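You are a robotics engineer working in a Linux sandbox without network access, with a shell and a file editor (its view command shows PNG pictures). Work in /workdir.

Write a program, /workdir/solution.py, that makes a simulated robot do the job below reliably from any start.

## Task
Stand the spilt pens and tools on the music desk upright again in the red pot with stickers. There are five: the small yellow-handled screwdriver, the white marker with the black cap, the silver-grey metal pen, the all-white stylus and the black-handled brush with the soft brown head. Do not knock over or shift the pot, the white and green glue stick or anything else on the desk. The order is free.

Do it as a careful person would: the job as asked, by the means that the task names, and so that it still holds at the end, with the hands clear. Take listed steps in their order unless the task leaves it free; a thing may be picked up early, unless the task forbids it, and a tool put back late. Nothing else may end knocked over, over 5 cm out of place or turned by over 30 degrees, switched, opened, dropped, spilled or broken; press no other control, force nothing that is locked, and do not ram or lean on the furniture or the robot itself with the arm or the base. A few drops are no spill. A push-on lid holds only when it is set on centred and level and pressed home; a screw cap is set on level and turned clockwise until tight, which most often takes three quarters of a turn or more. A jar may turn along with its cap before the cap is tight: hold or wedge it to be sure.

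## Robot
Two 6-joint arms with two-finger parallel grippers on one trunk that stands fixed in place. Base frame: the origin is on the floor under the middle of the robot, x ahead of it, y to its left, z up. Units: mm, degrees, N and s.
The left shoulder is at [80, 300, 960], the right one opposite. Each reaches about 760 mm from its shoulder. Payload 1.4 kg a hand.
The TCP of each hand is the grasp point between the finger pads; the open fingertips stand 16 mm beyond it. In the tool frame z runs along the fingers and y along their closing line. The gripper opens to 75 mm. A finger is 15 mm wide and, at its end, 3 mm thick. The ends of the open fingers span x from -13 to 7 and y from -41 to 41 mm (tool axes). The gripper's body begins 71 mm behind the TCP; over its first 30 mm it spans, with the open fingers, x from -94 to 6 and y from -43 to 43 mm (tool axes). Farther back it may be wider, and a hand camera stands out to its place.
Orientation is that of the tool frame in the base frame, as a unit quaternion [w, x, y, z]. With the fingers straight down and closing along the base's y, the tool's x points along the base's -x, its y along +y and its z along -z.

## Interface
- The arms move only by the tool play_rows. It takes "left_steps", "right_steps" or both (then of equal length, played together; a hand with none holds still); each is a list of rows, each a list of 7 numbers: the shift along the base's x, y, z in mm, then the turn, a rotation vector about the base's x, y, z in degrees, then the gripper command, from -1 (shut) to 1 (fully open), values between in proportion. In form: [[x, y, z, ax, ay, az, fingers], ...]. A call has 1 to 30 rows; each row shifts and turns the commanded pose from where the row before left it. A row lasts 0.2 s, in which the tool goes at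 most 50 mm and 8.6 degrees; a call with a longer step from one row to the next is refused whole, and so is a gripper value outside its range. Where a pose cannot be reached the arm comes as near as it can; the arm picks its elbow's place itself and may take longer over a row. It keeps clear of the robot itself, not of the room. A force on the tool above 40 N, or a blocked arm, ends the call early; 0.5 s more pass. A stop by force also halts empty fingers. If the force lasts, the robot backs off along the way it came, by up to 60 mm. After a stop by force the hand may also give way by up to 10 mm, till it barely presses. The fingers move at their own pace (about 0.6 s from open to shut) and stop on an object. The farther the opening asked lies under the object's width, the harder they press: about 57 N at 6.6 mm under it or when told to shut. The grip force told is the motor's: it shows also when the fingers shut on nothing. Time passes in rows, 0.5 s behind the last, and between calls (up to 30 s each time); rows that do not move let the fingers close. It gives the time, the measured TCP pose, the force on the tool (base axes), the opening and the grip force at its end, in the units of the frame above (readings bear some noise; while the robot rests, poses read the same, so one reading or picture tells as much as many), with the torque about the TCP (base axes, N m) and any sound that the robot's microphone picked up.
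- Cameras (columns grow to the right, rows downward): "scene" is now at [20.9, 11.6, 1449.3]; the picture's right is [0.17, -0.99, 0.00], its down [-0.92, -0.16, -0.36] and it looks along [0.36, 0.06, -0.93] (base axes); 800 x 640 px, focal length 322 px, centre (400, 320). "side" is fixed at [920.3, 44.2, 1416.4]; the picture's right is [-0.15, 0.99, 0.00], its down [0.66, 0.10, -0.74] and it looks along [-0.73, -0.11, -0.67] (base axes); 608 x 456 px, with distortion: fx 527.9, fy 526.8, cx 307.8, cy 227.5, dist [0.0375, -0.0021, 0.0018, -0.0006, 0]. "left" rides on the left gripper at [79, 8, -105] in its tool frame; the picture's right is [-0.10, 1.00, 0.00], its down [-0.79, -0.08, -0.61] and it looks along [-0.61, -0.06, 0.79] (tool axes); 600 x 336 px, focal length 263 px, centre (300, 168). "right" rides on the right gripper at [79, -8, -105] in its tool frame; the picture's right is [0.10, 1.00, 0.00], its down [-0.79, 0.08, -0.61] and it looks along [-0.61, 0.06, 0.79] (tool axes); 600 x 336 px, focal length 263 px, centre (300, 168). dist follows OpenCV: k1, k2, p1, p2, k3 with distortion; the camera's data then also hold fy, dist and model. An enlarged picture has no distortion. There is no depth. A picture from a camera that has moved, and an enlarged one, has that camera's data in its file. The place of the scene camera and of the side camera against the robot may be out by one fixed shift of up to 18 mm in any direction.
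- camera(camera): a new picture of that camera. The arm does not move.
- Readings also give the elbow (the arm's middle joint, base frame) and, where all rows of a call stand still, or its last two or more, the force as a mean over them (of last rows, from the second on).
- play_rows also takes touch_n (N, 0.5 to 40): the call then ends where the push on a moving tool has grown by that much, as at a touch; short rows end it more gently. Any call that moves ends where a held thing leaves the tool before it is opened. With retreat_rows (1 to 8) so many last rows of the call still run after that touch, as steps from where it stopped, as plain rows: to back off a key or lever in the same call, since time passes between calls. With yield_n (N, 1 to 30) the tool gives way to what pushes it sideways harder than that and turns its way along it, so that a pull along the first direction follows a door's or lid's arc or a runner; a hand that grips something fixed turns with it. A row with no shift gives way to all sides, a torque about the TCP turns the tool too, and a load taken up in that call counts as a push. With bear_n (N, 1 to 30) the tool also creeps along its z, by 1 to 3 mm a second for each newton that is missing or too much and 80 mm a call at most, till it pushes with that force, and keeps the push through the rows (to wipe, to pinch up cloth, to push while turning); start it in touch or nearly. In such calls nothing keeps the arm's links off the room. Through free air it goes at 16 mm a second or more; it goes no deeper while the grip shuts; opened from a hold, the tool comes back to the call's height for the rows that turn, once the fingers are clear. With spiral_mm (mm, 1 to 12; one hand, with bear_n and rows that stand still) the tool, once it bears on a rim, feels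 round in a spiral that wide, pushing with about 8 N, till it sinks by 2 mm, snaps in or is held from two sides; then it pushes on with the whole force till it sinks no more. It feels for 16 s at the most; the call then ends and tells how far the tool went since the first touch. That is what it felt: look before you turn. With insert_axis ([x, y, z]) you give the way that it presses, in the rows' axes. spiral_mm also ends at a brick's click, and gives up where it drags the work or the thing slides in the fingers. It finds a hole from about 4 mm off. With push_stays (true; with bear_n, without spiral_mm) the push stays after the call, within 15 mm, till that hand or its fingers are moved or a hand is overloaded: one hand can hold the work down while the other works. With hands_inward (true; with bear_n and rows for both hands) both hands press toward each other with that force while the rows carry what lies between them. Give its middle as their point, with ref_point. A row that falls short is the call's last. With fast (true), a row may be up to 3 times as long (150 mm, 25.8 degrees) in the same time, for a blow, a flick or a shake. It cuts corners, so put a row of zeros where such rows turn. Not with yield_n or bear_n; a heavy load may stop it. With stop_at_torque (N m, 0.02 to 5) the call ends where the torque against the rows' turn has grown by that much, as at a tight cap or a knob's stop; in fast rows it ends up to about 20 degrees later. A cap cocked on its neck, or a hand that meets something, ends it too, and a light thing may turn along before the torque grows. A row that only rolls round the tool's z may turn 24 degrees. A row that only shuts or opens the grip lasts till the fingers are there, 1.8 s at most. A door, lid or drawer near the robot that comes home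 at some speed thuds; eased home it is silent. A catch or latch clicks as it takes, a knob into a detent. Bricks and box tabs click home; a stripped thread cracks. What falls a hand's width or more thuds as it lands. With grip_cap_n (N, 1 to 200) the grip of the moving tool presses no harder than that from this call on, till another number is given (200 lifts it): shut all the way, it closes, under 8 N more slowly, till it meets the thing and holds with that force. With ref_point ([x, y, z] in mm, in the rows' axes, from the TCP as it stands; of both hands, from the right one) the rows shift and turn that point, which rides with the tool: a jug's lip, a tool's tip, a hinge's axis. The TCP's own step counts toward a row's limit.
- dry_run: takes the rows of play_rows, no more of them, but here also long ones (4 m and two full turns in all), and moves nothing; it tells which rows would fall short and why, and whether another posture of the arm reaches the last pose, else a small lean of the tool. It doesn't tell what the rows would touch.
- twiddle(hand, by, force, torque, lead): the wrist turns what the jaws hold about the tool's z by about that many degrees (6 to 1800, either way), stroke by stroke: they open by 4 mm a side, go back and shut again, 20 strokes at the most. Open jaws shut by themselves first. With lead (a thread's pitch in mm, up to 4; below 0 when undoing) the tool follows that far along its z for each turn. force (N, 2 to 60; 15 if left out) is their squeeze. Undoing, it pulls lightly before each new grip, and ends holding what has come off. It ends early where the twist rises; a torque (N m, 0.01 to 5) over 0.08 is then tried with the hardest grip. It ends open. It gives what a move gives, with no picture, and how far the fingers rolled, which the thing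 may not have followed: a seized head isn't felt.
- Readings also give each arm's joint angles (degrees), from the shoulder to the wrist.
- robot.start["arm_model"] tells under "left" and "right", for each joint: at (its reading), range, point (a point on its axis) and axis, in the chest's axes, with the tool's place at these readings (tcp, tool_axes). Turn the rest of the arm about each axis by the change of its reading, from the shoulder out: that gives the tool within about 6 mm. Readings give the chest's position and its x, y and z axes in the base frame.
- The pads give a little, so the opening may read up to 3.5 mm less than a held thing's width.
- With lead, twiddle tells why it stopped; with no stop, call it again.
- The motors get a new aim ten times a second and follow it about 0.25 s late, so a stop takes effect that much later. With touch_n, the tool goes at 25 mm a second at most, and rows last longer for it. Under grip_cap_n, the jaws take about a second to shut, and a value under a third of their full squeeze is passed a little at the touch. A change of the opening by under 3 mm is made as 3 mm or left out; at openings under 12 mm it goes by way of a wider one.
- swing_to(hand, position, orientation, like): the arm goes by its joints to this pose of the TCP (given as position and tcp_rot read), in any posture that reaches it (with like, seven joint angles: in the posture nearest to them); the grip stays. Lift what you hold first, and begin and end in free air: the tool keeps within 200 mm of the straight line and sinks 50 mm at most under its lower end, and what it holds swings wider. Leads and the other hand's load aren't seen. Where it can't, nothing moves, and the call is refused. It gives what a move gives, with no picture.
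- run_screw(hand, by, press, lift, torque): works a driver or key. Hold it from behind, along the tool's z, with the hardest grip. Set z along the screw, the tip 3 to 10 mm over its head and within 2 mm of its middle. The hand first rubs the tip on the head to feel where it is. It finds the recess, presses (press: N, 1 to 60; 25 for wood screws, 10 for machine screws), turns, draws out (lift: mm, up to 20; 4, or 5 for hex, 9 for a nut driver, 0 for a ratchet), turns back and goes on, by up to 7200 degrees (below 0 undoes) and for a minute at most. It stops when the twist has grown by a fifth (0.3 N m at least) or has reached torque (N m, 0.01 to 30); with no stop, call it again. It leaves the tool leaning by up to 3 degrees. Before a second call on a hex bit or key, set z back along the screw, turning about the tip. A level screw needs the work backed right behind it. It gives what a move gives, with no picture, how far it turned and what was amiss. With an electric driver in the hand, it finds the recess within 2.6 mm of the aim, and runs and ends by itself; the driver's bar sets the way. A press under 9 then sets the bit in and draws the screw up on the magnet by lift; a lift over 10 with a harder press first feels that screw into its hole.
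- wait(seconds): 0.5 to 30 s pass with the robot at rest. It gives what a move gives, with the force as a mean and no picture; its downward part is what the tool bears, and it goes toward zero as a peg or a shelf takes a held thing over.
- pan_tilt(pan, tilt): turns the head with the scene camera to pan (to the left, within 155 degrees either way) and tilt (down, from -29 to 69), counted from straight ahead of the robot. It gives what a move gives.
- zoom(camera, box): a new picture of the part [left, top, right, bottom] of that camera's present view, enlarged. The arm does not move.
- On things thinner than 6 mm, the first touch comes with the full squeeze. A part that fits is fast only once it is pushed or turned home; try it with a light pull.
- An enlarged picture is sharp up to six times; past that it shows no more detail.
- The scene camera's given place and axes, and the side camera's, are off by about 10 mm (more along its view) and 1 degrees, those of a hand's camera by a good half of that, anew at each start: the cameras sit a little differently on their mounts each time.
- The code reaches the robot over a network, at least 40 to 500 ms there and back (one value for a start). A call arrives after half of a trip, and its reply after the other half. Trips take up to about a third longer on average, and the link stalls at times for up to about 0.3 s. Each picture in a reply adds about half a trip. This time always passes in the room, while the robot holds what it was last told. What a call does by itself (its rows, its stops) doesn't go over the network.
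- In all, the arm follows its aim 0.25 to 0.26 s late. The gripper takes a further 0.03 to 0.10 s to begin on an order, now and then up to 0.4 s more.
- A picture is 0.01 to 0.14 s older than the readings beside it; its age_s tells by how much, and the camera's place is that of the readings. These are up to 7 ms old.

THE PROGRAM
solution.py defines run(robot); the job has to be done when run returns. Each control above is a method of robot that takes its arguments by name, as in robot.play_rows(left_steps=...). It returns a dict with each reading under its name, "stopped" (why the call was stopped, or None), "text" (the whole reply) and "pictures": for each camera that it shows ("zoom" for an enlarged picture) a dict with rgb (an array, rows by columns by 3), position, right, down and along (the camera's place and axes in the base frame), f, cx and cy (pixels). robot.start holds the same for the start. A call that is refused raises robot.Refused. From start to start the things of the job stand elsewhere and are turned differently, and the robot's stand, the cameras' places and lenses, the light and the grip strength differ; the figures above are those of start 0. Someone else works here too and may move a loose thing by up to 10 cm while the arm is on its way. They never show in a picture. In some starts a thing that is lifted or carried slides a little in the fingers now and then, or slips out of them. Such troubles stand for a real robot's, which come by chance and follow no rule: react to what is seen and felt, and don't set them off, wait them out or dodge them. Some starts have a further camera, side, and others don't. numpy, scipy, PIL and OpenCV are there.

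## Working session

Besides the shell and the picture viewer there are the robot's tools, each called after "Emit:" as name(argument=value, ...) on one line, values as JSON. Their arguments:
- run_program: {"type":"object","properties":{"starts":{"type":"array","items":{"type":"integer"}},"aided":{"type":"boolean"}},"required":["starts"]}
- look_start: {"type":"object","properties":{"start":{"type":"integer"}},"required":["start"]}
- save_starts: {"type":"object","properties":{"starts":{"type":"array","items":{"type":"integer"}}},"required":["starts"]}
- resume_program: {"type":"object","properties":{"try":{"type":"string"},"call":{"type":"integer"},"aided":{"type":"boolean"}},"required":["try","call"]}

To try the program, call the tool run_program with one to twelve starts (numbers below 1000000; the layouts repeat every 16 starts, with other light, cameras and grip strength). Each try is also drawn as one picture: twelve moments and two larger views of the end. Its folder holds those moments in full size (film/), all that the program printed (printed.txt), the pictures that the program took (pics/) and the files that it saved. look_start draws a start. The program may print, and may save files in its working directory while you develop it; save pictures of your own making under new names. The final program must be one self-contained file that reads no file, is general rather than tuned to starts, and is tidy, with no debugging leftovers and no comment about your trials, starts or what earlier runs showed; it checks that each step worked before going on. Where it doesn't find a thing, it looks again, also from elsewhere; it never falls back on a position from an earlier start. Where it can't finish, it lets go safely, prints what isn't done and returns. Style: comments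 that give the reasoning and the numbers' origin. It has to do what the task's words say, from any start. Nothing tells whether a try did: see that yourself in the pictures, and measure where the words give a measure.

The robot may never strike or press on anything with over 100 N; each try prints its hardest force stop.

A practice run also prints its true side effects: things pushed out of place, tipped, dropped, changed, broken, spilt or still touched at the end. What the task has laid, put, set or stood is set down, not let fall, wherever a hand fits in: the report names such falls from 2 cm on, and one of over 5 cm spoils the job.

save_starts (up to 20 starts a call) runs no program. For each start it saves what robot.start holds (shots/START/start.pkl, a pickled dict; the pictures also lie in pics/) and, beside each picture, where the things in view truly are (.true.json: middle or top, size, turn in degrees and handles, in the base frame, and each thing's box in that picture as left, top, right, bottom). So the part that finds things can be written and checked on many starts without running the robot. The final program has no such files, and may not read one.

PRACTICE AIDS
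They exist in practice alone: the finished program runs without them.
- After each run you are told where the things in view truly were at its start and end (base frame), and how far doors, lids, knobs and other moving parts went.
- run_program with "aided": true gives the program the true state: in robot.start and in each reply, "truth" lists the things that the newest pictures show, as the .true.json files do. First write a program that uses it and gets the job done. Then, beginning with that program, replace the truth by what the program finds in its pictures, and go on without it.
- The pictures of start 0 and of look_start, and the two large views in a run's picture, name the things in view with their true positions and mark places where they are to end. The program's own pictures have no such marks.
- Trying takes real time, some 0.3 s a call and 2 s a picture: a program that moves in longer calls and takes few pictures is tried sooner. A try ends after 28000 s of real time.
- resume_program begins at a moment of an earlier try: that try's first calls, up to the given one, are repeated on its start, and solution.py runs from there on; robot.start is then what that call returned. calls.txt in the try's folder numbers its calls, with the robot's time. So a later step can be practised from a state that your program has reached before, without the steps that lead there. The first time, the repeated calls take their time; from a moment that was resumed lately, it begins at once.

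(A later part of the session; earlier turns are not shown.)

Emit:
run_program(starts=[212,213,214,215,216,217,218,219,220,221,222,223], aided=true)

```text
start 212: the program ran to its end; ended at 392 s after 267 calls; force stops 0; side effects: none; picture: runs/028_start212/film.png
truly, at the start (base frame, mm): make-up brush middle [490.0, 80.0, 766.0], turned -90.0 degrees; pen pot middle [462.0, -98.0, 805.0], turned 84.0 degrees; small screwdriver middle [295.0, -90.0, 756.0], turned -90.0 degrees; fine marker middle [320.0, 110.0, 756.0], turned -90.0 degrees; steel pen middle [297.0, 85.0, 755.0], turned -90.0 degrees; stylus middle [293.0, 33.0, 754.0], turned -90.0 degrees; mouse main button middle [394.0, 285.0, 776.0], slid to -0.0 (shut 0.0, open 1.0); keypad minus key middle [402.0, 324.0, 777.0], slid to -0.0 (shut 0.0, open 4.0); mouse wheel middle [398.0, 269.0, 776.0], turned to -0.0 degrees (shut 0.0, open 360.0); keypad plus key middle [373.0, 324.0, 777.0], slid to -0.0 (shut 0.0, open 4.0); keypad star key middle [402.0, 343.0, 777.0], slid to -0.0 (shut 0.0, open 4.0); keypad nine key middle [383.0, 343.0, 777.0], slid to -0.0 (shut 0.0, open 4.0); mouse menu button middle [402.0, 253.0, 776.0], slid to -0.0 (shut 0.0, open 1.0); keypad six key middle [364.0, 343.0, 777.0], slid to -0.0 (shut 0.0, open 4.0); keypad slash key middle [402.0, 361.0, 777.0], slid to -0.0 (shut 0.0, open 4.0); keypad eight key middle [383.0, 362.0, 777.0], slid to -0.0 (shut 0.0, open 4.0)
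truly, at the end (base frame, mm): make-up brush middle [521.0, -93.0, 836.0], turned 16.0 degrees; pen pot middle [510.0, -74.0, 805.0], turned 84.0 degrees; small screwdriver middle [509.0, -67.0, 810.0], turned -15.0 degrees; fine marker middle [523.0, -73.0, 819.0], turned -126.0 degrees; steel pen middle [513.0, -46.0, 825.0], turned -137.0 degrees; stylus middle [509.0, -56.0, 813.0], turned -109.0 degrees; mouse main button middle [394.0, 285.0, 776.0], slid to -0.0 (shut 0.0, open 1.0); keypad minus key middle [402.0, 324.0, 777.0], slid to -0.0 (shut 0.0, open 4.0); mouse wheel middle [398.0, 269.0, 776.0], turned to -0.0 degrees (shut 0.0, open 360.0); keypad plus key middle [373.0, 324.0, 777.0], slid to -0.0 (shut 0.0, open 4.0); keypad star key middle [402.0, 343.0, 777.0], slid to -0.0 (shut 0.0, open 4.0); mouse menu button middle [402.0, 253.0, 776.0], slid to -0.0 (shut 0.0, open 1.0); keypad nine key middle [383.0, 343.0, 777.0], slid to -0.0 (shut 0.0, open 4.0); keypad six key middle [364.0, 343.0, 777.0], slid to -0.0 (shut 0.0, open 4.0); keypad slash key middle [402.0, 361.0, 777.0], slid to -0.0 (shut 0.0, open 4.0); keypad eight key middle [383.0, 362.0, 777.0], slid to -0.0 (shut 0.0, open 4.0)
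truly, parts that move: mouse main button slides from 0 (shut) to 1 (open) mm: -0 at the start, -0 to -0 on the way, -0 at the end; keypad minus key slides from 0 (shut) to 4 (open) mm: -0 at the start, -0 to -0 on the way, -0 at the end; mouse wheel turns from 0 (shut) to 360 (open) degrees: -0 at the start, -0 to -0 on the way, -0 at the end; keypad plus key slides from 0 (shut) to 4 (open) mm: -0 at the start, -0 to -0 on the way, -0 at the end; keypad star key slides from 0 (shut) to 4 (open) mm: -0 at the start, -0 to -0 on the way, -0 at the end; keypad nine key slides from 0 (shut) to 4 (open) mm: -0 at the start, -0 to -0 on the way, -0 at the end; mouse menu button slides from 0 (shut) to 1 (open) mm: -0 at the start, -0 to -0 on the way, -0 at the end; keypad six key slides from 0 (shut) to 4 (open) mm: -0 at the start, -0 to -0 on the way, -0 at the end
All five stand in the pot.

start 213: the program ran to its end; ended at 429 s after 266 calls; force stops 0; side effects: none; picture: runs/028_start213/film.png
truly, at the start (base frame, mm): make-up brush middle [499.0, 109.0, 766.0], turned 81.0 degrees; pen pot middle [620.0, -73.0, 805.0], turned 15.0 degrees; small screwdriver middle [345.0, -90.0, 756.0], turned -90.0 degrees; fine marker middle [370.0, 110.0, 756.0], turned -90.0 degrees; steel pen middle [347.0, 85.0, 755.0], turned -90.0 degrees; stylus middle [343.0, 33.0, 754.0], turned -90.0 degrees; keypad enter key middle [385.0, 324.0, 777.0], slid to -0.0 (shut 0.0, open 4.0); keypad plus key middle [423.0, 324.0, 777.0], slid to -0.0 (shut 0.0, open 4.0); keypad three key middle [395.0, 343.0, 777.0], slid to -0.0 (shut 0.0, open 4.0); keypad six key middle [414.0, 343.0, 777.0], slid to -0.0 (shut 0.0, open 4.0); mouse main button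 middle [444.0, 285.0, 776.0], slid to -0.0 (shut 0.0, open 1.0); keypad dot key middle [376.0, 343.0, 777.0], slid to -0.0 (shut 0.0, open 4.0); keypad nine key middle [433.0, 343.0, 777.0], slid to -0.0 (shut 0.0, open 4.0); mouse wheel middle [448.0, 269.0, 776.0], turned to -0.0 degrees (shut 0.0, open 360.0); keypad minus key middle [452.0, 324.0, 777.0], slid to -0.0 (shut 0.0, open 4.0); computer mouse middle [417.0, 261.0, 772.0], turned -76.0 degrees
truly, at the end (base frame, mm): make-up brush middle [630.0, -84.0, 838.0], turned 33.0 degrees; pen pot middle [624.0, -71.0, 805.0], turned 11.0 degrees; small screwdriver middle [625.0, -68.0, 810.0], turned -51.0 degrees; fine marker middle [641.0, -77.0, 821.0], turned -127.0 degrees; steel pen middle [636.0, -49.0, 823.0], turned -172.0 degrees; stylus middle [628.0, -58.0, 812.0], turned -169.0 degrees; keypad enter key middle [385.0, 324.0, 777.0], slid to -0.0 (shut 0.0, open 4.0); keypad plus key middle [423.0, 324.0, 777.0], slid to -0.0 (shut 0.0, open 4.0); keypad three key middle [395.0, 343.0, 777.0], slid to -0.0 (shut 0.0, open 4.0); keypad dot key middle [376.0, 343.0, 777.0], slid to -0.0 (shut 0.0, open 4.0); keypad six key middle [414.0, 343.0, 777.0], slid to -0.0 (shut 0.0, open 4.0); mouse main button middle [444.0, 285.0, 776.0], slid to -0.0 (shut 0.0, open 1.0); keypad nine key middle [433.0, 343.0, 777.0], slid to -0.0 (shut 0.0, open 4.0); mouse wheel middle [448.0, 269.0, 776.0], turned to -0.0 degrees (shut 0.0, open 360.0); keypad minus key middle [452.0, 324.0, 777.0], slid to -0.0 (shut 0.0, open 4.0); computer mouse middle [417.0, 261.0, 772.0], turned -76.0 degrees
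truly, parts that move: keypad enter key slides from 0 (shut) to 4 (open) mm: -0 at the start, -0 to -0 on the way, -0 at the end; keypad plus key slides from 0 (shut) to 4 (open) mm: -0 at the start, -0 to -0 on the way, -0 at the end; keypad three key slides from 0 (shut) to 4 (open) mm: -0 at the start, -0 to -0 on the way, -0 at the end; keypad six key slides from 0 (shut) to 4 (open) mm: -0 at the start, -0 to -0 on the way, -0 at the end; mouse main button slides from 0 (shut) to 1 (open) mm: -0 at the start, -0 to -0 on the way, -0 at the end; keypad dot key slides from 0 (shut) to 4 (open) mm: -0 at the start, -0 to -0 on the way, -0 at the end; keypad nine key slides from 0 (shut) to 4 (open) mm: -0 at the start, -0 to -0 on the way, -0 at the end; mouse wheel turns from 0 (shut) to 360 (open) degrees: -0 at the start, -0 to -0 on the way, -0 at the end
All five stand in the pot.

start 214: the program ran to its end; ended at 401 s after 277 calls; force stops 0; side effects: none; picture: runs/028_start214/film.png
truly, at the start (base frame, mm): make-up brush middle [525.0, 85.0, 766.0], turned 170.0 degrees; pen pot middle [565.0, -102.0, 805.0], turned 83.0 degrees; small screwdriver middle [295.0, -90.0, 756.0], turned -90.0 degrees; fine marker middle [320.0, 110.0, 756.0], turned -90.0 degrees; steel pen middle [297.0, 85.0, 755.0], turned -90.0 degrees; stylus middle [293.0, 33.0, 754.0], turned -90.0 degrees; mouse main button middle [394.0, 285.0, 776.0], slid to -0.0 (shut 0.0, open 1.0); keypad minus key middle [402.0, 324.0, 777.0], slid to -0.0 (shut 0.0, open 4.0); keypad plus key middle [373.0, 324.0, 777.0], slid to -0.0 (shut 0.0, open 4.0); mouse wheel middle [398.0, 269.0, 776.0], turned to -0.0 degrees (shut 0.0, open 360.0); keypad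 star key middle [402.0, 343.0, 777.0], slid to -0.0 (shut 0.0, open 4.0); keypad nine key middle [383.0, 343.0, 777.0], slid to -0.0 (shut 0.0, open 4.0); mouse menu button middle [402.0, 253.0, 776.0], slid to -0.0 (shut 0.0, open 1.0); keypad six key middle [364.0, 343.0, 777.0], slid to -0.0 (shut 0.0, open 4.0); keypad slash key middle [402.0, 361.0, 777.0], slid to -0.0 (shut 0.0, open 4.0); keypad eight key middle [383.0, 362.0, 777.0], slid to -0.0 (shut 0.0, open 4.0)
truly, at the end (base frame, mm): make-up brush middle [566.0, -109.0, 836.0], turned 2.0 degrees; pen pot middle [565.0, -102.0, 805.0], turned 83.0 degrees; small screwdriver middle [566.0, -100.0, 810.0], turned -64.0 degrees; fine marker middle [577.0, -111.0, 819.0], turned -128.0 degrees; steel pen middle [579.0, -79.0, 824.0], turned -145.0 degrees; stylus middle [568.0, -90.0, 812.0], turned -65.0 degrees; mouse main button middle [394.0, 285.0, 776.0], slid to -0.0 (shut 0.0, open 1.0); keypad minus key middle [402.0, 324.0, 777.0], slid to -0.0 (shut 0.0, open 4.0); mouse wheel middle [398.0, 269.0, 776.0], turned to -0.0 degrees (shut 0.0, open 360.0); keypad plus key middle [373.0, 324.0, 777.0], slid to -0.0 (shut 0.0, open 4.0); keypad star key middle [402.0, 343.0, 777.0], slid to -0.0 (shut 0.0, open 4.0); keypad nine key middle [383.0, 343.0, 777.0], slid to -0.0 (shut 0.0, open 4.0); mouse menu button middle [402.0, 253.0, 776.0], slid to -0.0 (shut 0.0, open 1.0); keypad six key middle [364.0, 343.0, 777.0], slid to -0.0 (shut 0.0, open 4.0); keypad slash key middle [402.0, 361.0, 777.0], slid to -0.0 (shut 0.0, open 4.0); keypad eight key middle [383.0, 362.0, 777.0], slid to -0.0 (shut 0.0, open 4.0)
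truly, parts that move: mouse main button slides from 0 (shut) to 1 (open) mm: -0 at the start, -0 to -0 on the way, -0 at the end; keypad minus key slides from 0 (shut) to 4 (open) mm: -0 at the start, -0 to -0 on the way, -0 at the end; keypad plus key slides from 0 (shut) to 4 (open) mm: -0 at the start, -0 to -0 on the way, -0 at the end; mouse wheel turns from 0 (shut) to 360 (open) degrees: -0 at the start, -0 to -0 on the way, -0 at the end; keypad star key slides from 0 (shut) to 4 (open) mm: -0 at the start, -0 to -0 on the way, -0 at the end; keypad nine key slides from 0 (shut) to 4 (open) mm: -0 at the start, -0 to -0 on the way, -0 at the end; mouse menu button slides from 0 (shut) to 1 (open) mm: -0 at the start, -0 to -0 on the way, -0 at the end; keypad six key slides from 0 (shut) to 4 (open) mm: -0 at the start, -0 to -0 on the way, -0 at the end
All five stand in the pot.

start 215: the program ran to its end; ended at 408 s after 271 calls; force stops 0; side effects: none; picture: runs/028_start215/film.png
truly, at the start (base frame, mm): make-up brush middle [435.0, 101.0, 766.0], turned 91.0 degrees; pen pot middle [535.0, -67.0, 805.0], turned 22.0 degrees; small screwdriver middle [295.0, -90.0, 756.0], turned -90.0 degrees; fine marker middle [320.0, 110.0, 756.0], turned -90.0 degrees; steel pen middle [297.0, 85.0, 755.0], turned -90.0 degrees; stylus middle [293.0, 33.0, 754.0], turned -90.0 degrees; mouse main button middle [394.0, 285.0, 776.0], slid to -0.0 (shut 0.0, open 1.0); keypad minus key middle [402.0, 324.0, 777.0], slid to -0.0 (shut 0.0, open 4.0); mouse wheel middle [398.0, 269.0, 776.0], turned to -0.0 degrees (shut 0.0, open 360.0); keypad plus key middle [373.0, 324.0, 777.0], slid to -0.0 (shut 0.0, open 4.0); keypad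 star key middle [402.0, 343.0, 777.0], slid to -0.0 (shut 0.0, open 4.0); mouse menu button middle [402.0, 253.0, 776.0], slid to -0.0 (shut 0.0, open 1.0); keypad nine key middle [383.0, 343.0, 777.0], slid to -0.0 (shut 0.0, open 4.0); keypad six key middle [364.0, 343.0, 777.0], slid to -0.0 (shut 0.0, open 4.0); keypad slash key middle [402.0, 361.0, 777.0], slid to -0.0 (shut 0.0, open 4.0); keypad eight key middle [383.0, 362.0, 777.0], slid to -0.0 (shut 0.0, open 4.0)
truly, at the end (base frame, mm): make-up brush middle [539.0, -77.0, 837.0], turned 28.0 degrees; pen pot middle [535.0, -67.0, 805.0], turned 22.0 degrees; small screwdriver middle [536.0, -66.0, 810.0], turned -127.0 degrees; fine marker middle [550.0, -75.0, 820.0], turned -136.0 degrees; steel pen middle [545.0, -46.0, 823.0], turned -150.0 degrees; stylus middle [539.0, -55.0, 812.0], turned -86.0 degrees; mouse main button middle [394.0, 285.0, 776.0], slid to -0.0 (shut 0.0, open 1.0); keypad minus key middle [402.0, 324.0, 777.0], slid to -0.0 (shut 0.0, open 4.0); mouse wheel middle [398.0, 269.0, 776.0], turned to -0.0 degrees (shut 0.0, open 360.0); keypad plus key middle [373.0, 324.0, 777.0], slid to -0.0 (shut 0.0, open 4.0); mouse menu button middle [402.0, 253.0, 776.0], slid to -0.0 (shut 0.0, open 1.0); keypad star key middle [402.0, 343.0, 777.0], slid to -0.0 (shut 0.0, open 4.0); keypad nine key middle [383.0, 343.0, 777.0], slid to -0.0 (shut 0.0, open 4.0); keypad six key middle [364.0, 343.0, 777.0], slid to -0.0 (shut 0.0, open 4.0); keypad slash key middle [402.0, 361.0, 777.0], slid to -0.0 (shut 0.0, open 4.0); keypad eight key middle [383.0, 362.0, 777.0], slid to -0.0 (shut 0.0, open 4.0)
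truly, parts that move: mouse main button slides from 0 (shut) to 1 (open) mm: -0 at the start, -0 to -0 on the way, -0 at the end; keypad minus key slides from 0 (shut) to 4 (open) mm: -0 at the start, -0 to -0 on the way, -0 at the end; mouse wheel turns from 0 (shut) to 360 (open) degrees: -0 at the start, -0 to -0 on the way, -0 at the end; keypad plus key slides from 0 (shut) to 4 (open) mm: -0 at the start, -0 to -0 on the way, -0 at the end; keypad star key slides from 0 (shut) to 4 (open) mm: -0 at the start, -0 to -0 on the way, -0 at the end; mouse menu button slides from 0 (shut) to 1 (open) mm: -0 at the start, -0 to -0 on the way, -0 at the end; keypad nine key slides from 0 (shut) to 4 (open) mm: -0 at the start, -0 to -0 on the way, -0 at the end; keypad six key slides from 0 (shut) to 4 (open) mm: -0 at the start, -0 to -0 on the way, -0 at the end
All five stand in the pot.

start 216: the program ran to its end; ended at 421 s after 268 calls; force stops 0; side effects: none; picture: runs/028_start216/film.png
truly, at the start (base frame, mm): make-up brush middle [432.0, -28.0, 766.0], turned -98.0 degrees; pen pot middle [534.0, -64.0, 805.0], turned 2.0 degrees; small screwdriver middle [295.0, -90.0, 756.0], turned -90.0 degrees; fine marker middle [320.0, 110.0, 756.0], turned -90.0 degrees; steel pen middle [297.0, 85.0, 755.0], turned -90.0 degrees; stylus middle [293.0, 33.0, 754.0], turned -90.0 degrees; keypad minus key middle [402.0, 324.0, 777.0], slid to -0.0 (shut 0.0, open 4.0); mouse main button middle [394.0, 285.0, 776.0], slid to -0.0 (shut 0.0, open 1.0); keypad plus key middle [373.0, 324.0, 777.0], slid to -0.0 (shut 0.0, open 4.0); mouse wheel middle [398.0, 269.0, 776.0], turned to -0.0 degrees (shut 0.0, open 360.0); keypad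 star key middle [402.0, 343.0, 777.0], slid to -0.0 (shut 0.0, open 4.0); keypad nine key middle [383.0, 343.0, 777.0], slid to -0.0 (shut 0.0, open 4.0); mouse menu button middle [402.0, 253.0, 776.0], slid to -0.0 (shut 0.0, open 1.0); keypad six key middle [364.0, 343.0, 777.0], slid to -0.0 (shut 0.0, open 4.0); keypad slash key middle [402.0, 361.0, 777.0], slid to -0.0 (shut 0.0, open 4.0); keypad eight key middle [383.0, 362.0, 777.0], slid to -0.0 (shut 0.0, open 4.0)
truly, at the end (base frame, mm): make-up brush middle [540.0, -78.0, 837.0], turned 26.0 degrees; pen pot middle [534.0, -64.0, 805.0], turned 2.0 degrees; small screwdriver middle [535.0, -64.0, 809.0], turned -49.0 degrees; fine marker middle [552.0, -76.0, 822.0], turned -131.0 degrees; steel pen middle [547.0, -42.0, 823.0], turned -148.0 degrees; stylus middle [537.0, -54.0, 812.0], turned -129.0 degrees; mouse main button middle [394.0, 285.0, 776.0], slid to -0.0 (shut 0.0, open 1.0); keypad minus key middle [402.0, 324.0, 777.0], slid to -0.0 (shut 0.0, open 4.0); keypad plus key middle [373.0, 324.0, 777.0], slid to -0.0 (shut 0.0, open 4.0); mouse wheel middle [398.0, 269.0, 776.0], turned to -0.0 degrees (shut 0.0, open 360.0); keypad star key middle [402.0, 343.0, 777.0], slid to -0.0 (shut 0.0, open 4.0); keypad nine key middle [383.0, 343.0, 777.0], slid to -0.0 (shut 0.0, open 4.0); mouse menu button middle [402.0, 253.0, 776.0], slid to -0.0 (shut 0.0, open 1.0); keypad six key middle [364.0, 343.0, 777.0], slid to -0.0 (shut 0.0, open 4.0); keypad slash key middle [402.0, 361.0, 777.0], slid to -0.0 (shut 0.0, open 4.0); keypad eight key middle [383.0, 362.0, 777.0], slid to -0.0 (shut 0.0, open 4.0)
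truly, parts that move: keypad minus key slides from 0 (shut) to 4 (open) mm: -0 at the start, -0 to -0 on the way, -0 at the end; mouse main button slides from 0 (shut) to 1 (open) mm: -0 at the start, -0 to -0 on the way, -0 at the end; keypad plus key slides from 0 (shut) to 4 (open) mm: -0 at the start, -0 to -0 on the way, -0 at the end; mouse wheel turns from 0 (shut) to 360 (open) degrees: -0 at the start, -0 to -0 on the way, -0 at the end; keypad star key slides from 0 (shut) to 4 (open) mm: -0 at the start, -0 to -0 on the way, -0 at the end; keypad nine key slides from 0 (shut) to 4 (open) mm: -0 at the start, -0 to -0 on the way, -0 at the end; mouse menu button slides from 0 (shut) to 1 (open) mm: -0 at the start, -0 to -0 on the way, -0 at the end; keypad six key slides from 0 (shut) to 4 (open) mm: -0 at the start, -0 to -0 on the way, -0 at the end
All five stand in the pot.

start 217: the program ran to its end; ended at 487 s after 326 calls; force stops 0; side effects: none; picture: runs/028_start217/film.png
truly, at the start (base frame, mm): make-up brush middle [487.0, 105.0, 766.0], turned 151.0 degrees; pen pot middle [482.0, -48.0, 805.0], turned -75.0 degrees; small screwdriver middle [295.0, -40.0, 756.0], turned -90.0 degrees; fine marker middle [320.0, 160.0, 756.0], turned -90.0 degrees; steel pen middle [297.0, 135.0, 755.0], turned -90.0 degrees; stylus middle [293.0, 83.0, 754.0], turned -90.0 degrees; mouse menu button middle [402.0, 303.0, 776.0], slid to -0.0 (shut 0.0, open 1.0); mouse wheel middle [398.0, 319.0, 776.0], turned to -0.0 degrees (shut 0.0, open 360.0); mouse main button middle [394.0, 335.0, 776.0], slid to -0.0 (shut 0.0, open 1.0); computer mouse middle [367.0, 311.0, 772.0], turned -76.0 degrees; keypad minus key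 middle [402.0, 374.0, 777.0], slid to -0.0 (shut 0.0, open 4.0); keypad plus key middle [373.0, 374.0, 777.0], slid to -0.0 (shut 0.0, open 4.0); keypad star key middle [402.0, 393.0, 777.0], slid to -0.0 (shut 0.0, open 4.0); keypad nine key middle [383.0, 393.0, 777.0], slid to -0.0 (shut 0.0, open 4.0); keypad enter key middle [335.0, 374.0, 777.0], slid to -0.0 (shut 0.0, open 4.0); keypad six key middle [364.0, 393.0, 777.0], slid to -0.0 (shut 0.0, open 4.0)
truly, at the end (base frame, mm): make-up brush middle [480.0, -51.0, 837.0], turned -4.0 degrees; pen pot middle [482.0, -48.0, 805.0], turned -75.0 degrees; small screwdriver middle [485.0, -45.0, 810.0], turned -115.0 degrees; fine marker middle [495.0, -72.0, 822.0], turned -113.0 degrees; steel pen middle [494.0, -30.0, 822.0], turned -141.0 degrees; stylus middle [499.0, -35.0, 814.0], turned -116.0 degrees; mouse menu button middle [402.0, 303.0, 776.0], slid to -0.0 (shut 0.0, open 1.0); mouse wheel middle [398.0, 319.0, 776.0], turned to -0.0 degrees (shut 0.0, open 360.0); mouse main button middle [394.0, 335.0, 776.0], slid to -0.0 (shut 0.0, open 1.0); computer mouse middle [367.0, 311.0, 772.0], turned -76.0 degrees; keypad minus key middle [402.0, 374.0, 777.0], slid to -0.0 (shut 0.0, open 4.0); keypad plus key middle [373.0, 374.0, 777.0], slid to -0.0 (shut 0.0, open 4.0); keypad star key middle [402.0, 393.0, 777.0], slid to -0.0 (shut 0.0, open 4.0); keypad nine key middle [383.0, 393.0, 777.0], slid to -0.0 (shut 0.0, open 4.0); keypad enter key middle [335.0, 374.0, 777.0], slid to -0.0 (shut 0.0, open 4.0); keypad six key middle [364.0, 393.0, 777.0], slid to -0.0 (shut 0.0, open 4.0)
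truly, parts that move: mouse menu button slides from 0 (shut) to 1 (open) mm: -0 at the start, -0 to -0 on the way, -0 at the end; mouse wheel turns from 0 (shut) to 360 (open) degrees: -0 at the start, -0 to -0 on the way, -0 at the end; mouse main button slides from 0 (shut) to 1 (open) mm: -0 at the start, -0 to -0 on the way, -0 at the end; keypad minus key slides from 0 (shut) to 4 (open) mm: -0 at the start, -0 to -0 on the way, -0 at the end; keypad plus key slides from 0 (shut) to 4 (open) mm: -0 at the start, -0 to -0 on the way, -0 at the end; keypad star key slides from 0 (shut) to 4 (open) mm: -0 at the start, -0 to -0 on the way, -0 at the end; keypad nine key slides from 0 (shut) to 4 (open) mm: -0 at the start, -0 to -0 on the way, -0 at the end; keypad enter key slides from 0 (shut) to 4 (open) mm: -0 at the start, -0 to -0 on the way, -0 at the end
metal pen: it is no longer where it was
All five stand in the pot.

start 218: the program ran to its end; ended at 529 s after 329 calls; force stops 0; side effects: none; picture: runs/028_start218/film.png
truly, at the start (base frame, mm): make-up brush middle [477.0, 61.0, 766.0], turned 172.0 degrees; pen pot middle [460.0, -94.0, 805.0], turned -56.0 degrees; small screwdriver middle [295.0, -90.0, 756.0], turned -90.0 degrees; fine marker middle [320.0, 110.0, 756.0], turned -90.0 degrees; steel pen middle [297.0, 85.0, 755.0], turned -90.0 degrees; stylus middle [293.0, 33.0, 754.0], turned -90.0 degrees; mouse main button middle [394.0, 285.0, 776.0], slid to -0.0 (shut 0.0, open 1.0); keypad minus key middle [402.0, 324.0, 777.0], slid to -0.0 (shut 0.0, open 4.0); mouse wheel middle [398.0, 269.0, 776.0], turned to -0.0 degrees (shut 0.0, open 360.0); keypad plus key middle [373.0, 324.0, 777.0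], slid to -0.0 (shut 0.0, open 4.0); keypad star key middle [402.0, 343.0, 777.0], slid to -0.0 (shut 0.0, open 4.0); keypad nine key middle [383.0, 343.0, 777.0], slid to -0.0 (shut 0.0, open 4.0); mouse menu button middle [402.0, 253.0, 776.0], slid to -0.0 (shut 0.0, open 1.0); keypad six key middle [364.0, 343.0, 777.0], slid to -0.0 (shut 0.0, open 4.0); keypad slash key middle [402.0, 361.0, 777.0], slid to -0.0 (shut 0.0, open 4.0); keypad eight key middle [383.0, 362.0, 777.0], slid to -0.0 (shut 0.0, open 4.0)
truly, at the end (base frame, mm): make-up brush middle [462.0, -101.0, 836.0], turned 6.0 degrees; pen pot middle [462.0, -94.0, 805.0], turned -58.0 degrees; small screwdriver middle [470.0, -72.0, 813.0], turned 42.0 degrees; fine marker middle [470.0, -84.0, 817.0], turned 95.0 degrees; steel pen middle [473.0, -112.0, 822.0], turned -54.0 degrees; stylus middle [468.0, -94.0, 812.0], turned -86.0 degrees; mouse main button middle [394.0, 285.0, 776.0], slid to -0.0 (shut 0.0, open 1.0); keypad minus key middle [402.0, 324.0, 777.0], slid to -0.0 (shut 0.0, open 4.0); mouse wheel middle [398.0, 269.0, 776.0], turned to -0.0 degrees (shut 0.0, open 360.0); keypad plus key middle [373.0, 324.0, 777.0], slid to -0.0 (shut 0.0, open 4.0); keypad star key middle [402.0, 343.0, 777.0], slid to -0.0 (shut 0.0, open 4.0); keypad nine key middle [383.0, 343.0, 777.0], slid to -0.0 (shut 0.0, open 4.0); mouse menu button middle [402.0, 253.0, 776.0], slid to -0.0 (shut 0.0, open 1.0); keypad six key middle [364.0, 343.0, 777.0], slid to -0.0 (shut 0.0, open 4.0); keypad slash key middle [402.0, 361.0, 777.0], slid to -0.0 (shut 0.0, open 4.0); keypad eight key middle [383.0, 362.0, 777.0], slid to -0.0 (shut 0.0, open 4.0)
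truly, parts that move: mouse main button slides from 0 (shut) to 1 (open) mm: -0 at the start, -0 to -0 on the way, -0 at the end; keypad minus key slides from 0 (shut) to 4 (open) mm: -0 at the start, -0 to -0 on the way, -0 at the end; mouse wheel turns from 0 (shut) to 360 (open) degrees: -0 at the start, -0 to -0 on the way, -0 at the end; keypad plus key slides from 0 (shut) to 4 (open) mm: -0 at the start, -0 to -0 on the way, -0 at the end; keypad star key slides from 0 (shut) to 4 (open) mm: -0 at the start, -0 to -0 on the way, -0 at the end; keypad nine key slides from 0 (shut) to 4 (open) mm: -0 at the start, -0 to -0 on the way, -0 at the end; mouse menu button slides from 0 (shut) to 1 (open) mm: -0 at the start, -0 to -0 on the way, -0 at the end; keypad six key slides from 0 (shut) to 4 (open) mm: -0 at the start, -0 to -0 on the way, -0 at the end
All five stand in the pot.

start 219: the program ran to its end; ended at 396 s after 262 calls; force stops 0; side effects: none; picture: runs/028_start219/film.png
truly, at the start (base frame, mm): make-up brush middle [531.0, 126.0, 766.0], turned 3.0 degrees; pen pot middle [496.0, -1.0, 805.0], turned -141.0 degrees; small screwdriver middle [295.0, -40.0, 756.0], turned -90.0 degrees; fine marker middle [320.0, 160.0, 756.0], turned -90.0 degrees; steel pen middle [297.0, 135.0, 755.0], turned -90.0 degrees; stylus middle [293.0, 83.0, 754.0], turned -90.0 degrees; mouse menu button middle [402.0, 303.0, 776.0], slid to -0.0 (shut 0.0, open 1.0); mouse wheel middle [398.0, 319.0, 776.0], turned to -0.0 degrees (shut 0.0, open 360.0); mouse main button middle [394.0, 335.0, 776.0], slid to -0.0 (shut 0.0, open 1.0); computer mouse middle [367.0, 311.0, 772.0], turned -76.0 degrees; keypad minus key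 middle [402.0, 374.0, 777.0], slid to -0.0 (shut 0.0, open 4.0); keypad plus key middle [373.0, 374.0, 777.0], slid to -0.0 (shut 0.0, open 4.0); keypad star key middle [402.0, 393.0, 777.0], slid to -0.0 (shut 0.0, open 4.0); keypad nine key middle [383.0, 393.0, 777.0], slid to -0.0 (shut 0.0, open 4.0); keypad enter key middle [335.0, 374.0, 777.0], slid to -0.0 (shut 0.0, open 4.0); keypad six key middle [364.0, 393.0, 777.0], slid to -0.0 (shut 0.0, open 4.0)
truly, at the end (base frame, mm): make-up brush middle [504.0, -10.0, 837.0], turned 19.0 degrees; pen pot middle [500.0, -1.0, 805.0], turned -139.0 degrees; small screwdriver middle [501.0, 1.0, 810.0], turned -98.0 degrees; fine marker middle [516.0, -23.0, 821.0], turned -99.0 degrees; steel pen middle [514.0, 20.0, 823.0], turned -140.0 degrees; stylus middle [505.0, 11.0, 812.0], turned -117.0 degrees; mouse menu button middle [402.0, 303.0, 776.0], slid to -0.0 (shut 0.0, open 1.0); mouse wheel middle [398.0, 319.0, 776.0], turned to -0.0 degrees (shut 0.0, open 360.0); mouse main button middle [394.0, 335.0, 776.0], slid to -0.0 (shut 0.0, open 1.0); computer mouse middle [367.0, 311.0, 772.0], turned -76.0 degrees; keypad minus key middle [402.0, 374.0, 777.0], slid to -0.0 (shut 0.0, open 4.0); keypad plus key middle [373.0, 374.0, 777.0], slid to -0.0 (shut 0.0, open 4.0); keypad star key middle [402.0, 393.0, 777.0], slid to -0.0 (shut 0.0, open 4.0); keypad nine key middle [383.0, 393.0, 777.0], slid to -0.0 (shut 0.0, open 4.0); keypad enter key middle [335.0, 374.0, 777.0], slid to -0.0 (shut 0.0, open 4.0); keypad six key middle [364.0, 393.0, 777.0], slid to -0.0 (shut 0.0, open 4.0)
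truly, parts that move: mouse menu button slides from 0 (shut) to 1 (open) mm: -0 at the start, -0 to -0 on the way, -0 at the end; mouse wheel turns from 0 (shut) to 360 (open) degrees: -0 at the start, -0 to -0 on the way, -0 at the end; mouse main button slides from 0 (shut) to 1 (open) mm: -0 at the start, -0 to -0 on the way, -0 at the end; keypad minus key slides from 0 (shut) to 4 (open) mm: -0 at the start, -0 to -0 on the way, -0 at the end; keypad plus key slides from 0 (shut) to 4 (open) mm: -0 at the start, -0 to -0 on the way, -0 at the end; keypad star key slides from 0 (shut) to 4 (open) mm: -0 at the start, -0 to -0 on the way, -0 at the end; keypad nine key slides from 0 (shut) to 4 (open) mm: -0 at the start, -0 to -0 on the way, -0 at the end; keypad enter key slides from 0 (shut) to 4 (open) mm: -0 at the start, -0 to -0 on the way, -0 at the end
All five stand in the pot.

start 220: the program ran to its end; ended at 546 s after 337 calls; force stops 0; side effects: none; picture: runs/028_start220/film.png
truly, at the start (base frame, mm): make-up brush middle [516.0, 69.0, 766.0], turned 176.0 degrees; pen pot middle [504.0, -91.0, 805.0], turned -36.0 degrees; small screwdriver middle [295.0, -90.0, 756.0], turned -90.0 degrees; fine marker middle [320.0, 110.0, 756.0], turned -90.0 degrees; steel pen middle [297.0, 85.0, 755.0], turned -90.0 degrees; stylus middle [293.0, 33.0, 754.0], turned -90.0 degrees; mouse main button middle [394.0, 285.0, 776.0], slid to -0.0 (shut 0.0, open 1.0); keypad minus key middle [402.0, 324.0, 777.0], slid to -0.0 (shut 0.0, open 4.0); mouse wheel middle [398.0, 269.0, 776.0], turned to -0.0 degrees (shut 0.0, open 360.0); keypad plus key middle [373.0, 324.0, 777.0], slid to -0.0 (shut 0.0, open 4.0); keypad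 star key middle [402.0, 343.0, 777.0], slid to -0.0 (shut 0.0, open 4.0); keypad nine key middle [383.0, 343.0, 777.0], slid to -0.0 (shut 0.0, open 4.0); mouse menu button middle [402.0, 253.0, 776.0], slid to -0.0 (shut 0.0, open 1.0); keypad six key middle [364.0, 343.0, 777.0], slid to -0.0 (shut 0.0, open 4.0); keypad slash key middle [402.0, 361.0, 777.0], slid to -0.0 (shut 0.0, open 4.0); keypad eight key middle [383.0, 362.0, 777.0], slid to -0.0 (shut 0.0, open 4.0)
truly, at the end (base frame, mm): make-up brush middle [507.0, -95.0, 835.0], turned 0.0 degrees; pen pot middle [506.0, -93.0, 805.0], turned -34.0 degrees; small screwdriver middle [508.0, -88.0, 810.0], turned -20.0 degrees; fine marker middle [516.0, -109.0, 818.0], turned -116.0 degrees; steel pen middle [518.0, -69.0, 824.0], turned -156.0 degrees; stylus middle [512.0, -77.0, 813.0], turned -104.0 degrees; mouse main button middle [394.0, 285.0, 776.0], slid to -0.0 (shut 0.0, open 1.0); keypad minus key middle [402.0, 324.0, 777.0], slid to -0.0 (shut 0.0, open 4.0); mouse wheel middle [398.0, 269.0, 776.0], turned to -0.0 degrees (shut 0.0, open 360.0); keypad plus key middle [373.0, 324.0, 777.0], slid to -0.0 (shut 0.0, open 4.0); keypad star key middle [402.0, 343.0, 777.0], slid to -0.0 (shut 0.0, open 4.0); keypad nine key middle [383.0, 343.0, 777.0], slid to -0.0 (shut 0.0, open 4.0); mouse menu button middle [402.0, 253.0, 776.0], slid to -0.0 (shut 0.0, open 1.0); keypad six key middle [364.0, 343.0, 777.0], slid to -0.0 (shut 0.0, open 4.0); keypad slash key middle [402.0, 361.0, 777.0], slid to -0.0 (shut 0.0, open 4.0); keypad eight key middle [383.0, 362.0, 777.0], slid to -0.0 (shut 0.0, open 4.0)
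truly, parts that move: mouse main button slides from 0 (shut) to 1 (open) mm: -0 at the start, -0 to -0 on the way, -0 at the end; keypad minus key slides from 0 (shut) to 4 (open) mm: -0 at the start, -0 to -0 on the way, -0 at the end; mouse wheel turns from 0 (shut) to 360 (open) degrees: -0 at the start, -0 to -0 on the way, -0 at the end; keypad plus key slides from 0 (shut) to 4 (open) mm: -0 at the start, -0 to -0 on the way, -0 at the end; keypad star key slides from 0 (shut) to 4 (open) mm: -0 at the start, -0 to -0 on the way, -0 at the end; keypad nine key slides from 0 (shut) to 4 (open) mm: -0 at the start, -0 to -0 on the way, -0 at the end; mouse menu button slides from 0 (shut) to 1 (open) mm: -0 at the start, -0 to -0 on the way, -0 at the end; keypad six key slides from 0 (shut) to 4 (open) mm: -0 at the start, -0 to -0 on the way, -0 at the end
screwdriver: it is no longer where it was
stylus: the right arm stopped: stopped in row 9 (right hand): the held thing left the tool; the commanded pose is now the measured one
All five stand in the pot.

start 221: the program ran to its end; ended at 414 s after 289 calls; force stops 0; side effects: none; picture: runs/028_start221/film.png
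truly, at the start (base frame, mm): make-up brush middle [490.0, 80.0, 766.0], turned -90.0 degrees; pen pot middle [583.0, -57.0, 805.0], turned 102.0 degrees; small screwdriver middle [295.0, -90.0, 756.0], turned -90.0 degrees; fine marker middle [320.0, 110.0, 756.0], turned -90.0 degrees; steel pen middle [297.0, 85.0, 755.0], turned -90.0 degrees; stylus middle [293.0, 33.0, 754.0], turned -90.0 degrees; mouse main button middle [394.0, 285.0, 776.0], slid to -0.0 (shut 0.0, open 1.0); keypad minus key middle [402.0, 324.0, 777.0], slid to -0.0 (shut 0.0, open 4.0); mouse wheel middle [398.0, 269.0, 776.0], turned to -0.0 degrees (shut 0.0, open 360.0); keypad plus key middle [373.0, 324.0, 777.0], slid to -0.0 (shut 0.0, open 4.0); keypad star key middle [402.0, 343.0, 777.0], slid to -0.0 (shut 0.0, open 4.0); keypad nine key middle [383.0, 343.0, 777.0], slid to -0.0 (shut 0.0, open 4.0); mouse menu button middle [402.0, 253.0, 776.0], slid to -0.0 (shut 0.0, open 1.0); keypad six key middle [364.0, 343.0, 777.0], slid to -0.0 (shut 0.0, open 4.0); keypad slash key middle [402.0, 361.0, 777.0], slid to -0.0 (shut 0.0, open 4.0); keypad eight key middle [383.0, 362.0, 777.0], slid to -0.0 (shut 0.0, open 4.0)
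truly, at the end (base frame, mm): make-up brush middle [580.0, -56.0, 837.0], turned 21.0 degrees; pen pot middle [584.0, -57.0, 805.0], turned 101.0 degrees; small screwdriver middle [586.0, -53.0, 810.0], turned -1.0 degrees; fine marker middle [599.0, -69.0, 821.0], turned -135.0 degrees; steel pen middle [593.0, -45.0, 823.0], turned -136.0 degrees; stylus middle [599.0, -41.0, 815.0], turned -45.0 degrees; mouse main button middle [394.0, 285.0, 776.0], slid to -0.0 (shut 0.0, open 1.0); keypad minus key middle [402.0, 324.0, 777.0], slid to -0.0 (shut 0.0, open 4.0); mouse wheel middle [398.0, 269.0, 776.0], turned to -0.0 degrees (shut 0.0, open 360.0); keypad plus key middle [373.0, 324.0, 777.0], slid to -0.0 (shut 0.0, open 4.0); keypad star key middle [402.0, 343.0, 777.0], slid to -0.0 (shut 0.0, open 4.0); keypad nine key middle [383.0, 343.0, 777.0], slid to -0.0 (shut 0.0, open 4.0); mouse menu button middle [402.0, 253.0, 776.0], slid to -0.0 (shut 0.0, open 1.0); keypad six key middle [364.0, 343.0, 777.0], slid to -0.0 (shut 0.0, open 4.0); keypad slash key middle [402.0, 361.0, 777.0], slid to -0.0 (shut 0.0, open 4.0); keypad eight key middle [383.0, 362.0, 777.0], slid to -0.0 (shut 0.0, open 4.0)
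truly, parts that move: mouse main button slides from 0 (shut) to 1 (open) mm: -0 at the start, -0 to -0 on the way, -0 at the end; keypad minus key slides from 0 (shut) to 4 (open) mm: -0 at the start, -0 to -0 on the way, -0 at the end; mouse wheel turns from 0 (shut) to 360 (open) degrees: -0 at the start, -0 to -0 on the way, -0 at the end; keypad plus key slides from 0 (shut) to 4 (open) mm: -0 at the start, -0 to -0 on the way, -0 at the end; keypad star key slides from 0 (shut) to 4 (open) mm: -0 at the start, -0 to -0 on the way, -0 at the end; keypad nine key slides from 0 (shut) to 4 (open) mm: -0 at the start, -0 to -0 on the way, -0 at the end; mouse menu button slides from 0 (shut) to 1 (open) mm: -0 at the start, -0 to -0 on the way, -0 at the end; keypad six key slides from 0 (shut) to 4 (open) mm: -0 at the start, -0 to -0 on the way, -0 at the end
screwdriver: it is no longer where it was
stylus: the left arm stopped: stopped in row 6 (left hand): the held thing left the tool; the commanded pose is now the measured one
All five stand in the pot.

start 222: the program ran to its end; ended at 455 s after 285 calls; force stops 0; side effects: none; picture: runs/028_start222/film.png
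truly, at the start (base frame, mm): make-up brush middle [551.0, 94.0, 766.0], turned 10.0 degrees; pen pot middle [531.0, -83.0, 805.0], turned -121.0 degrees; small screwdriver middle [345.0, -90.0, 756.0], turned -90.0 degrees; fine marker middle [370.0, 110.0, 756.0], turned -90.0 degrees; steel pen middle [347.0, 85.0, 755.0], turned -90.0 degrees; stylus middle [343.0, 33.0, 754.0], turned -90.0 degrees; keypad enter key middle [385.0, 324.0, 777.0], slid to -0.0 (shut 0.0, open 4.0); keypad plus key middle [423.0, 324.0, 777.0], slid to -0.0 (shut 0.0, open 4.0); keypad three key middle [395.0, 343.0, 777.0], slid to -0.0 (shut 0.0, open 4.0); keypad six key middle [414.0, 343.0, 777.0], slid to -0.0 (shut 0.0, open 4.0); keypad dot key middle [376.0, 343.0, 777.0], slid to -0.0 (shut 0.0, open 4.0); mouse main button middle [444.0, 285.0, 776.0], slid to -0.0 (shut 0.0, open 1.0); keypad nine key middle [433.0, 343.0, 777.0], slid to -0.0 (shut 0.0, open 4.0); keypad minus key middle [452.0, 324.0, 777.0], slid to -0.0 (shut 0.0, open 4.0); keypad two key middle [395.0, 362.0, 777.0], slid to -0.0 (shut 0.0, open 4.0); mouse wheel middle [448.0, 269.0, 776.0], turned to -0.0 degrees (shut 0.0, open 360.0)
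truly, at the end (base frame, mm): make-up brush middle [512.0, -76.0, 830.0], turned 119.0 degrees; pen pot middle [531.0, -83.0, 805.0], turned -121.0 degrees; small screwdriver middle [531.0, -82.0, 809.0], turned -45.0 degrees; fine marker middle [528.0, -70.0, 820.0], turned -84.0 degrees; steel pen middle [543.0, -58.0, 825.0], turned -144.0 degrees; stylus middle [537.0, -67.0, 814.0], turned -151.0 degrees; keypad enter key middle [385.0, 324.0, 777.0], slid to -0.0 (shut 0.0, open 4.0); keypad plus key middle [423.0, 324.0, 777.0], slid to -0.0 (shut 0.0, open 4.0); keypad three key middle [395.0, 343.0, 777.0], slid to -0.0 (shut 0.0, open 4.0); keypad dot key middle [376.0, 343.0, 777.0], slid to -0.0 (shut 0.0, open 4.0); keypad six key middle [414.0, 343.0, 777.0], slid to -0.0 (shut 0.0, open 4.0); mouse main button middle [444.0, 285.0, 776.0], slid to -0.0 (shut 0.0, open 1.0); keypad nine key middle [433.0, 343.0, 777.0], slid to -0.0 (shut 0.0, open 4.0); keypad two key middle [395.0, 362.0, 777.0], slid to -0.0 (shut 0.0, open 4.0); keypad minus key middle [452.0, 324.0, 777.0], slid to -0.0 (shut 0.0, open 4.0); mouse wheel middle [448.0, 269.0, 776.0], turned to -0.0 degrees (shut 0.0, open 360.0)
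truly, parts that move: keypad enter key slides from 0 (shut) to 4 (open) mm: -0 at the start, -0 to -0 on the way, -0 at the end; keypad plus key slides from 0 (shut) to 4 (open) mm: -0 at the start, -0 to -0 on the way, -0 at the end; keypad three key slides from 0 (shut) to 4 (open) mm: -0 at the start, -0 to -0 on the way, -0 at the end; keypad six key slides from 0 (shut) to 4 (open) mm: -0 at the start, -0 to -0 on the way, -0 at the end; keypad dot key slides from 0 (shut) to 4 (open) mm: -0 at the start, -0 to -0 on the way, -0 at the end; mouse main button slides from 0 (shut) to 1 (open) mm: -0 at the start, -0 to -0 on the way, -0 at the end; keypad nine key slides from 0 (shut) to 4 (open) mm: -0 at the start, -0 to -0 on the way, -0 at the end; keypad minus key slides from 0 (shut) to 4 (open) mm: -0 at the start, -0 to -0 on the way, -0 at the end
All five stand in the pot.

start 223: the program ran to its end; ended at 491 s after 306 calls; force stops 0; side effects: none; picture: runs/028_start223/film.png
truly, at the start (base frame, mm): make-up brush middle [388.0, -9.0, 766.0], turned -6.0 degrees; pen pot middle [453.0, -104.0, 805.0], turned -8.0 degrees; small screwdriver middle [295.0, -90.0, 756.0], turned -90.0 degrees; fine marker middle [320.0, 110.0, 756.0], turned -90.0 degrees; steel pen middle [297.0, 85.0, 755.0], turned -90.0 degrees; stylus middle [293.0, 33.0, 754.0], turned -90.0 degrees; mouse main button middle [394.0, 285.0, 776.0], slid to -0.0 (shut 0.0, open 1.0); keypad minus key middle [402.0, 324.0, 777.0], slid to -0.0 (shut 0.0, open 4.0); keypad plus key middle [373.0, 324.0, 777.0], slid to -0.0 (shut 0.0, open 4.0); mouse wheel middle [398.0, 269.0, 776.0], turned to -0.0 degrees (shut 0.0, open 360.0); keypad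 star key middle [402.0, 343.0, 777.0], slid to -0.0 (shut 0.0, open 4.0); keypad nine key middle [383.0, 343.0, 777.0], slid to -0.0 (shut 0.0, open 4.0); mouse menu button middle [402.0, 253.0, 776.0], slid to -0.0 (shut 0.0, open 1.0); keypad six key middle [364.0, 343.0, 777.0], slid to -0.0 (shut 0.0, open 4.0); keypad slash key middle [402.0, 361.0, 777.0], slid to -0.0 (shut 0.0, open 4.0); keypad eight key middle [383.0, 362.0, 777.0], slid to -0.0 (shut 0.0, open 4.0)
truly, at the end (base frame, mm): make-up brush middle [464.0, -108.0, 835.0], turned 4.0 degrees; pen pot middle [460.0, -101.0, 805.0], turned -11.0 degrees; small screwdriver middle [461.0, -101.0, 810.0], turned -117.0 degrees; fine marker middle [473.0, -118.0, 821.0], turned -128.0 degrees; steel pen middle [474.0, -84.0, 822.0], turned 123.0 degrees; stylus middle [466.0, -91.0, 812.0], turned -65.0 degrees; mouse main button middle [394.0, 285.0, 776.0], slid to -0.0 (shut 0.0, open 1.0); keypad minus key middle [402.0, 324.0, 777.0], slid to -0.0 (shut 0.0, open 4.0); mouse wheel middle [398.0, 269.0, 776.0], turned to -0.0 degrees (shut 0.0, open 360.0); keypad plus key middle [373.0, 324.0, 777.0], slid to -0.0 (shut 0.0, open 4.0); keypad star key middle [402.0, 343.0, 777.0], slid to -0.0 (shut 0.0, open 4.0); keypad nine key middle [383.0, 343.0, 777.0], slid to -0.0 (shut 0.0, open 4.0); mouse menu button middle [402.0, 253.0, 776.0], slid to -0.0 (shut 0.0, open 1.0); keypad six key middle [364.0, 343.0, 777.0], slid to -0.0 (shut 0.0, open 4.0); keypad slash key middle [402.0, 361.0, 777.0], slid to -0.0 (shut 0.0, open 4.0); keypad eight key middle [383.0, 362.0, 777.0], slid to -0.0 (shut 0.0, open 4.0)
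truly, parts that move: mouse main button slides from 0 (shut) to 1 (open) mm: -0 at the start, -0 to -0 on the way, -0 at the end; keypad minus key slides from 0 (shut) to 4 (open) mm: -0 at the start, -0 to -0 on the way, -0 at the end; keypad plus key slides from 0 (shut) to 4 (open) mm: -0 at the start, -0 to -0 on the way, -0 at the end; mouse wheel turns from 0 (shut) to 360 (open) degrees: -0 at the start, -0 to -0 on the way, -0 at the end; keypad star key slides from 0 (shut) to 4 (open) mm: -0 at the start, -0 to -0 on the way, -0 at the end; keypad nine key slides from 0 (shut) to 4 (open) mm: -0 at the start, -0 to -0 on the way, -0 at the end; mouse menu button slides from 0 (shut) to 1 (open) mm: -0 at the start, -0 to -0 on the way, -0 at the end; keypad six key slides from 0 (shut) to 4 (open) mm: -0 at the start, -0 to -0 on the way, -0 at the end
metal pen: it is no longer where it was
All five stand in the pot.
```

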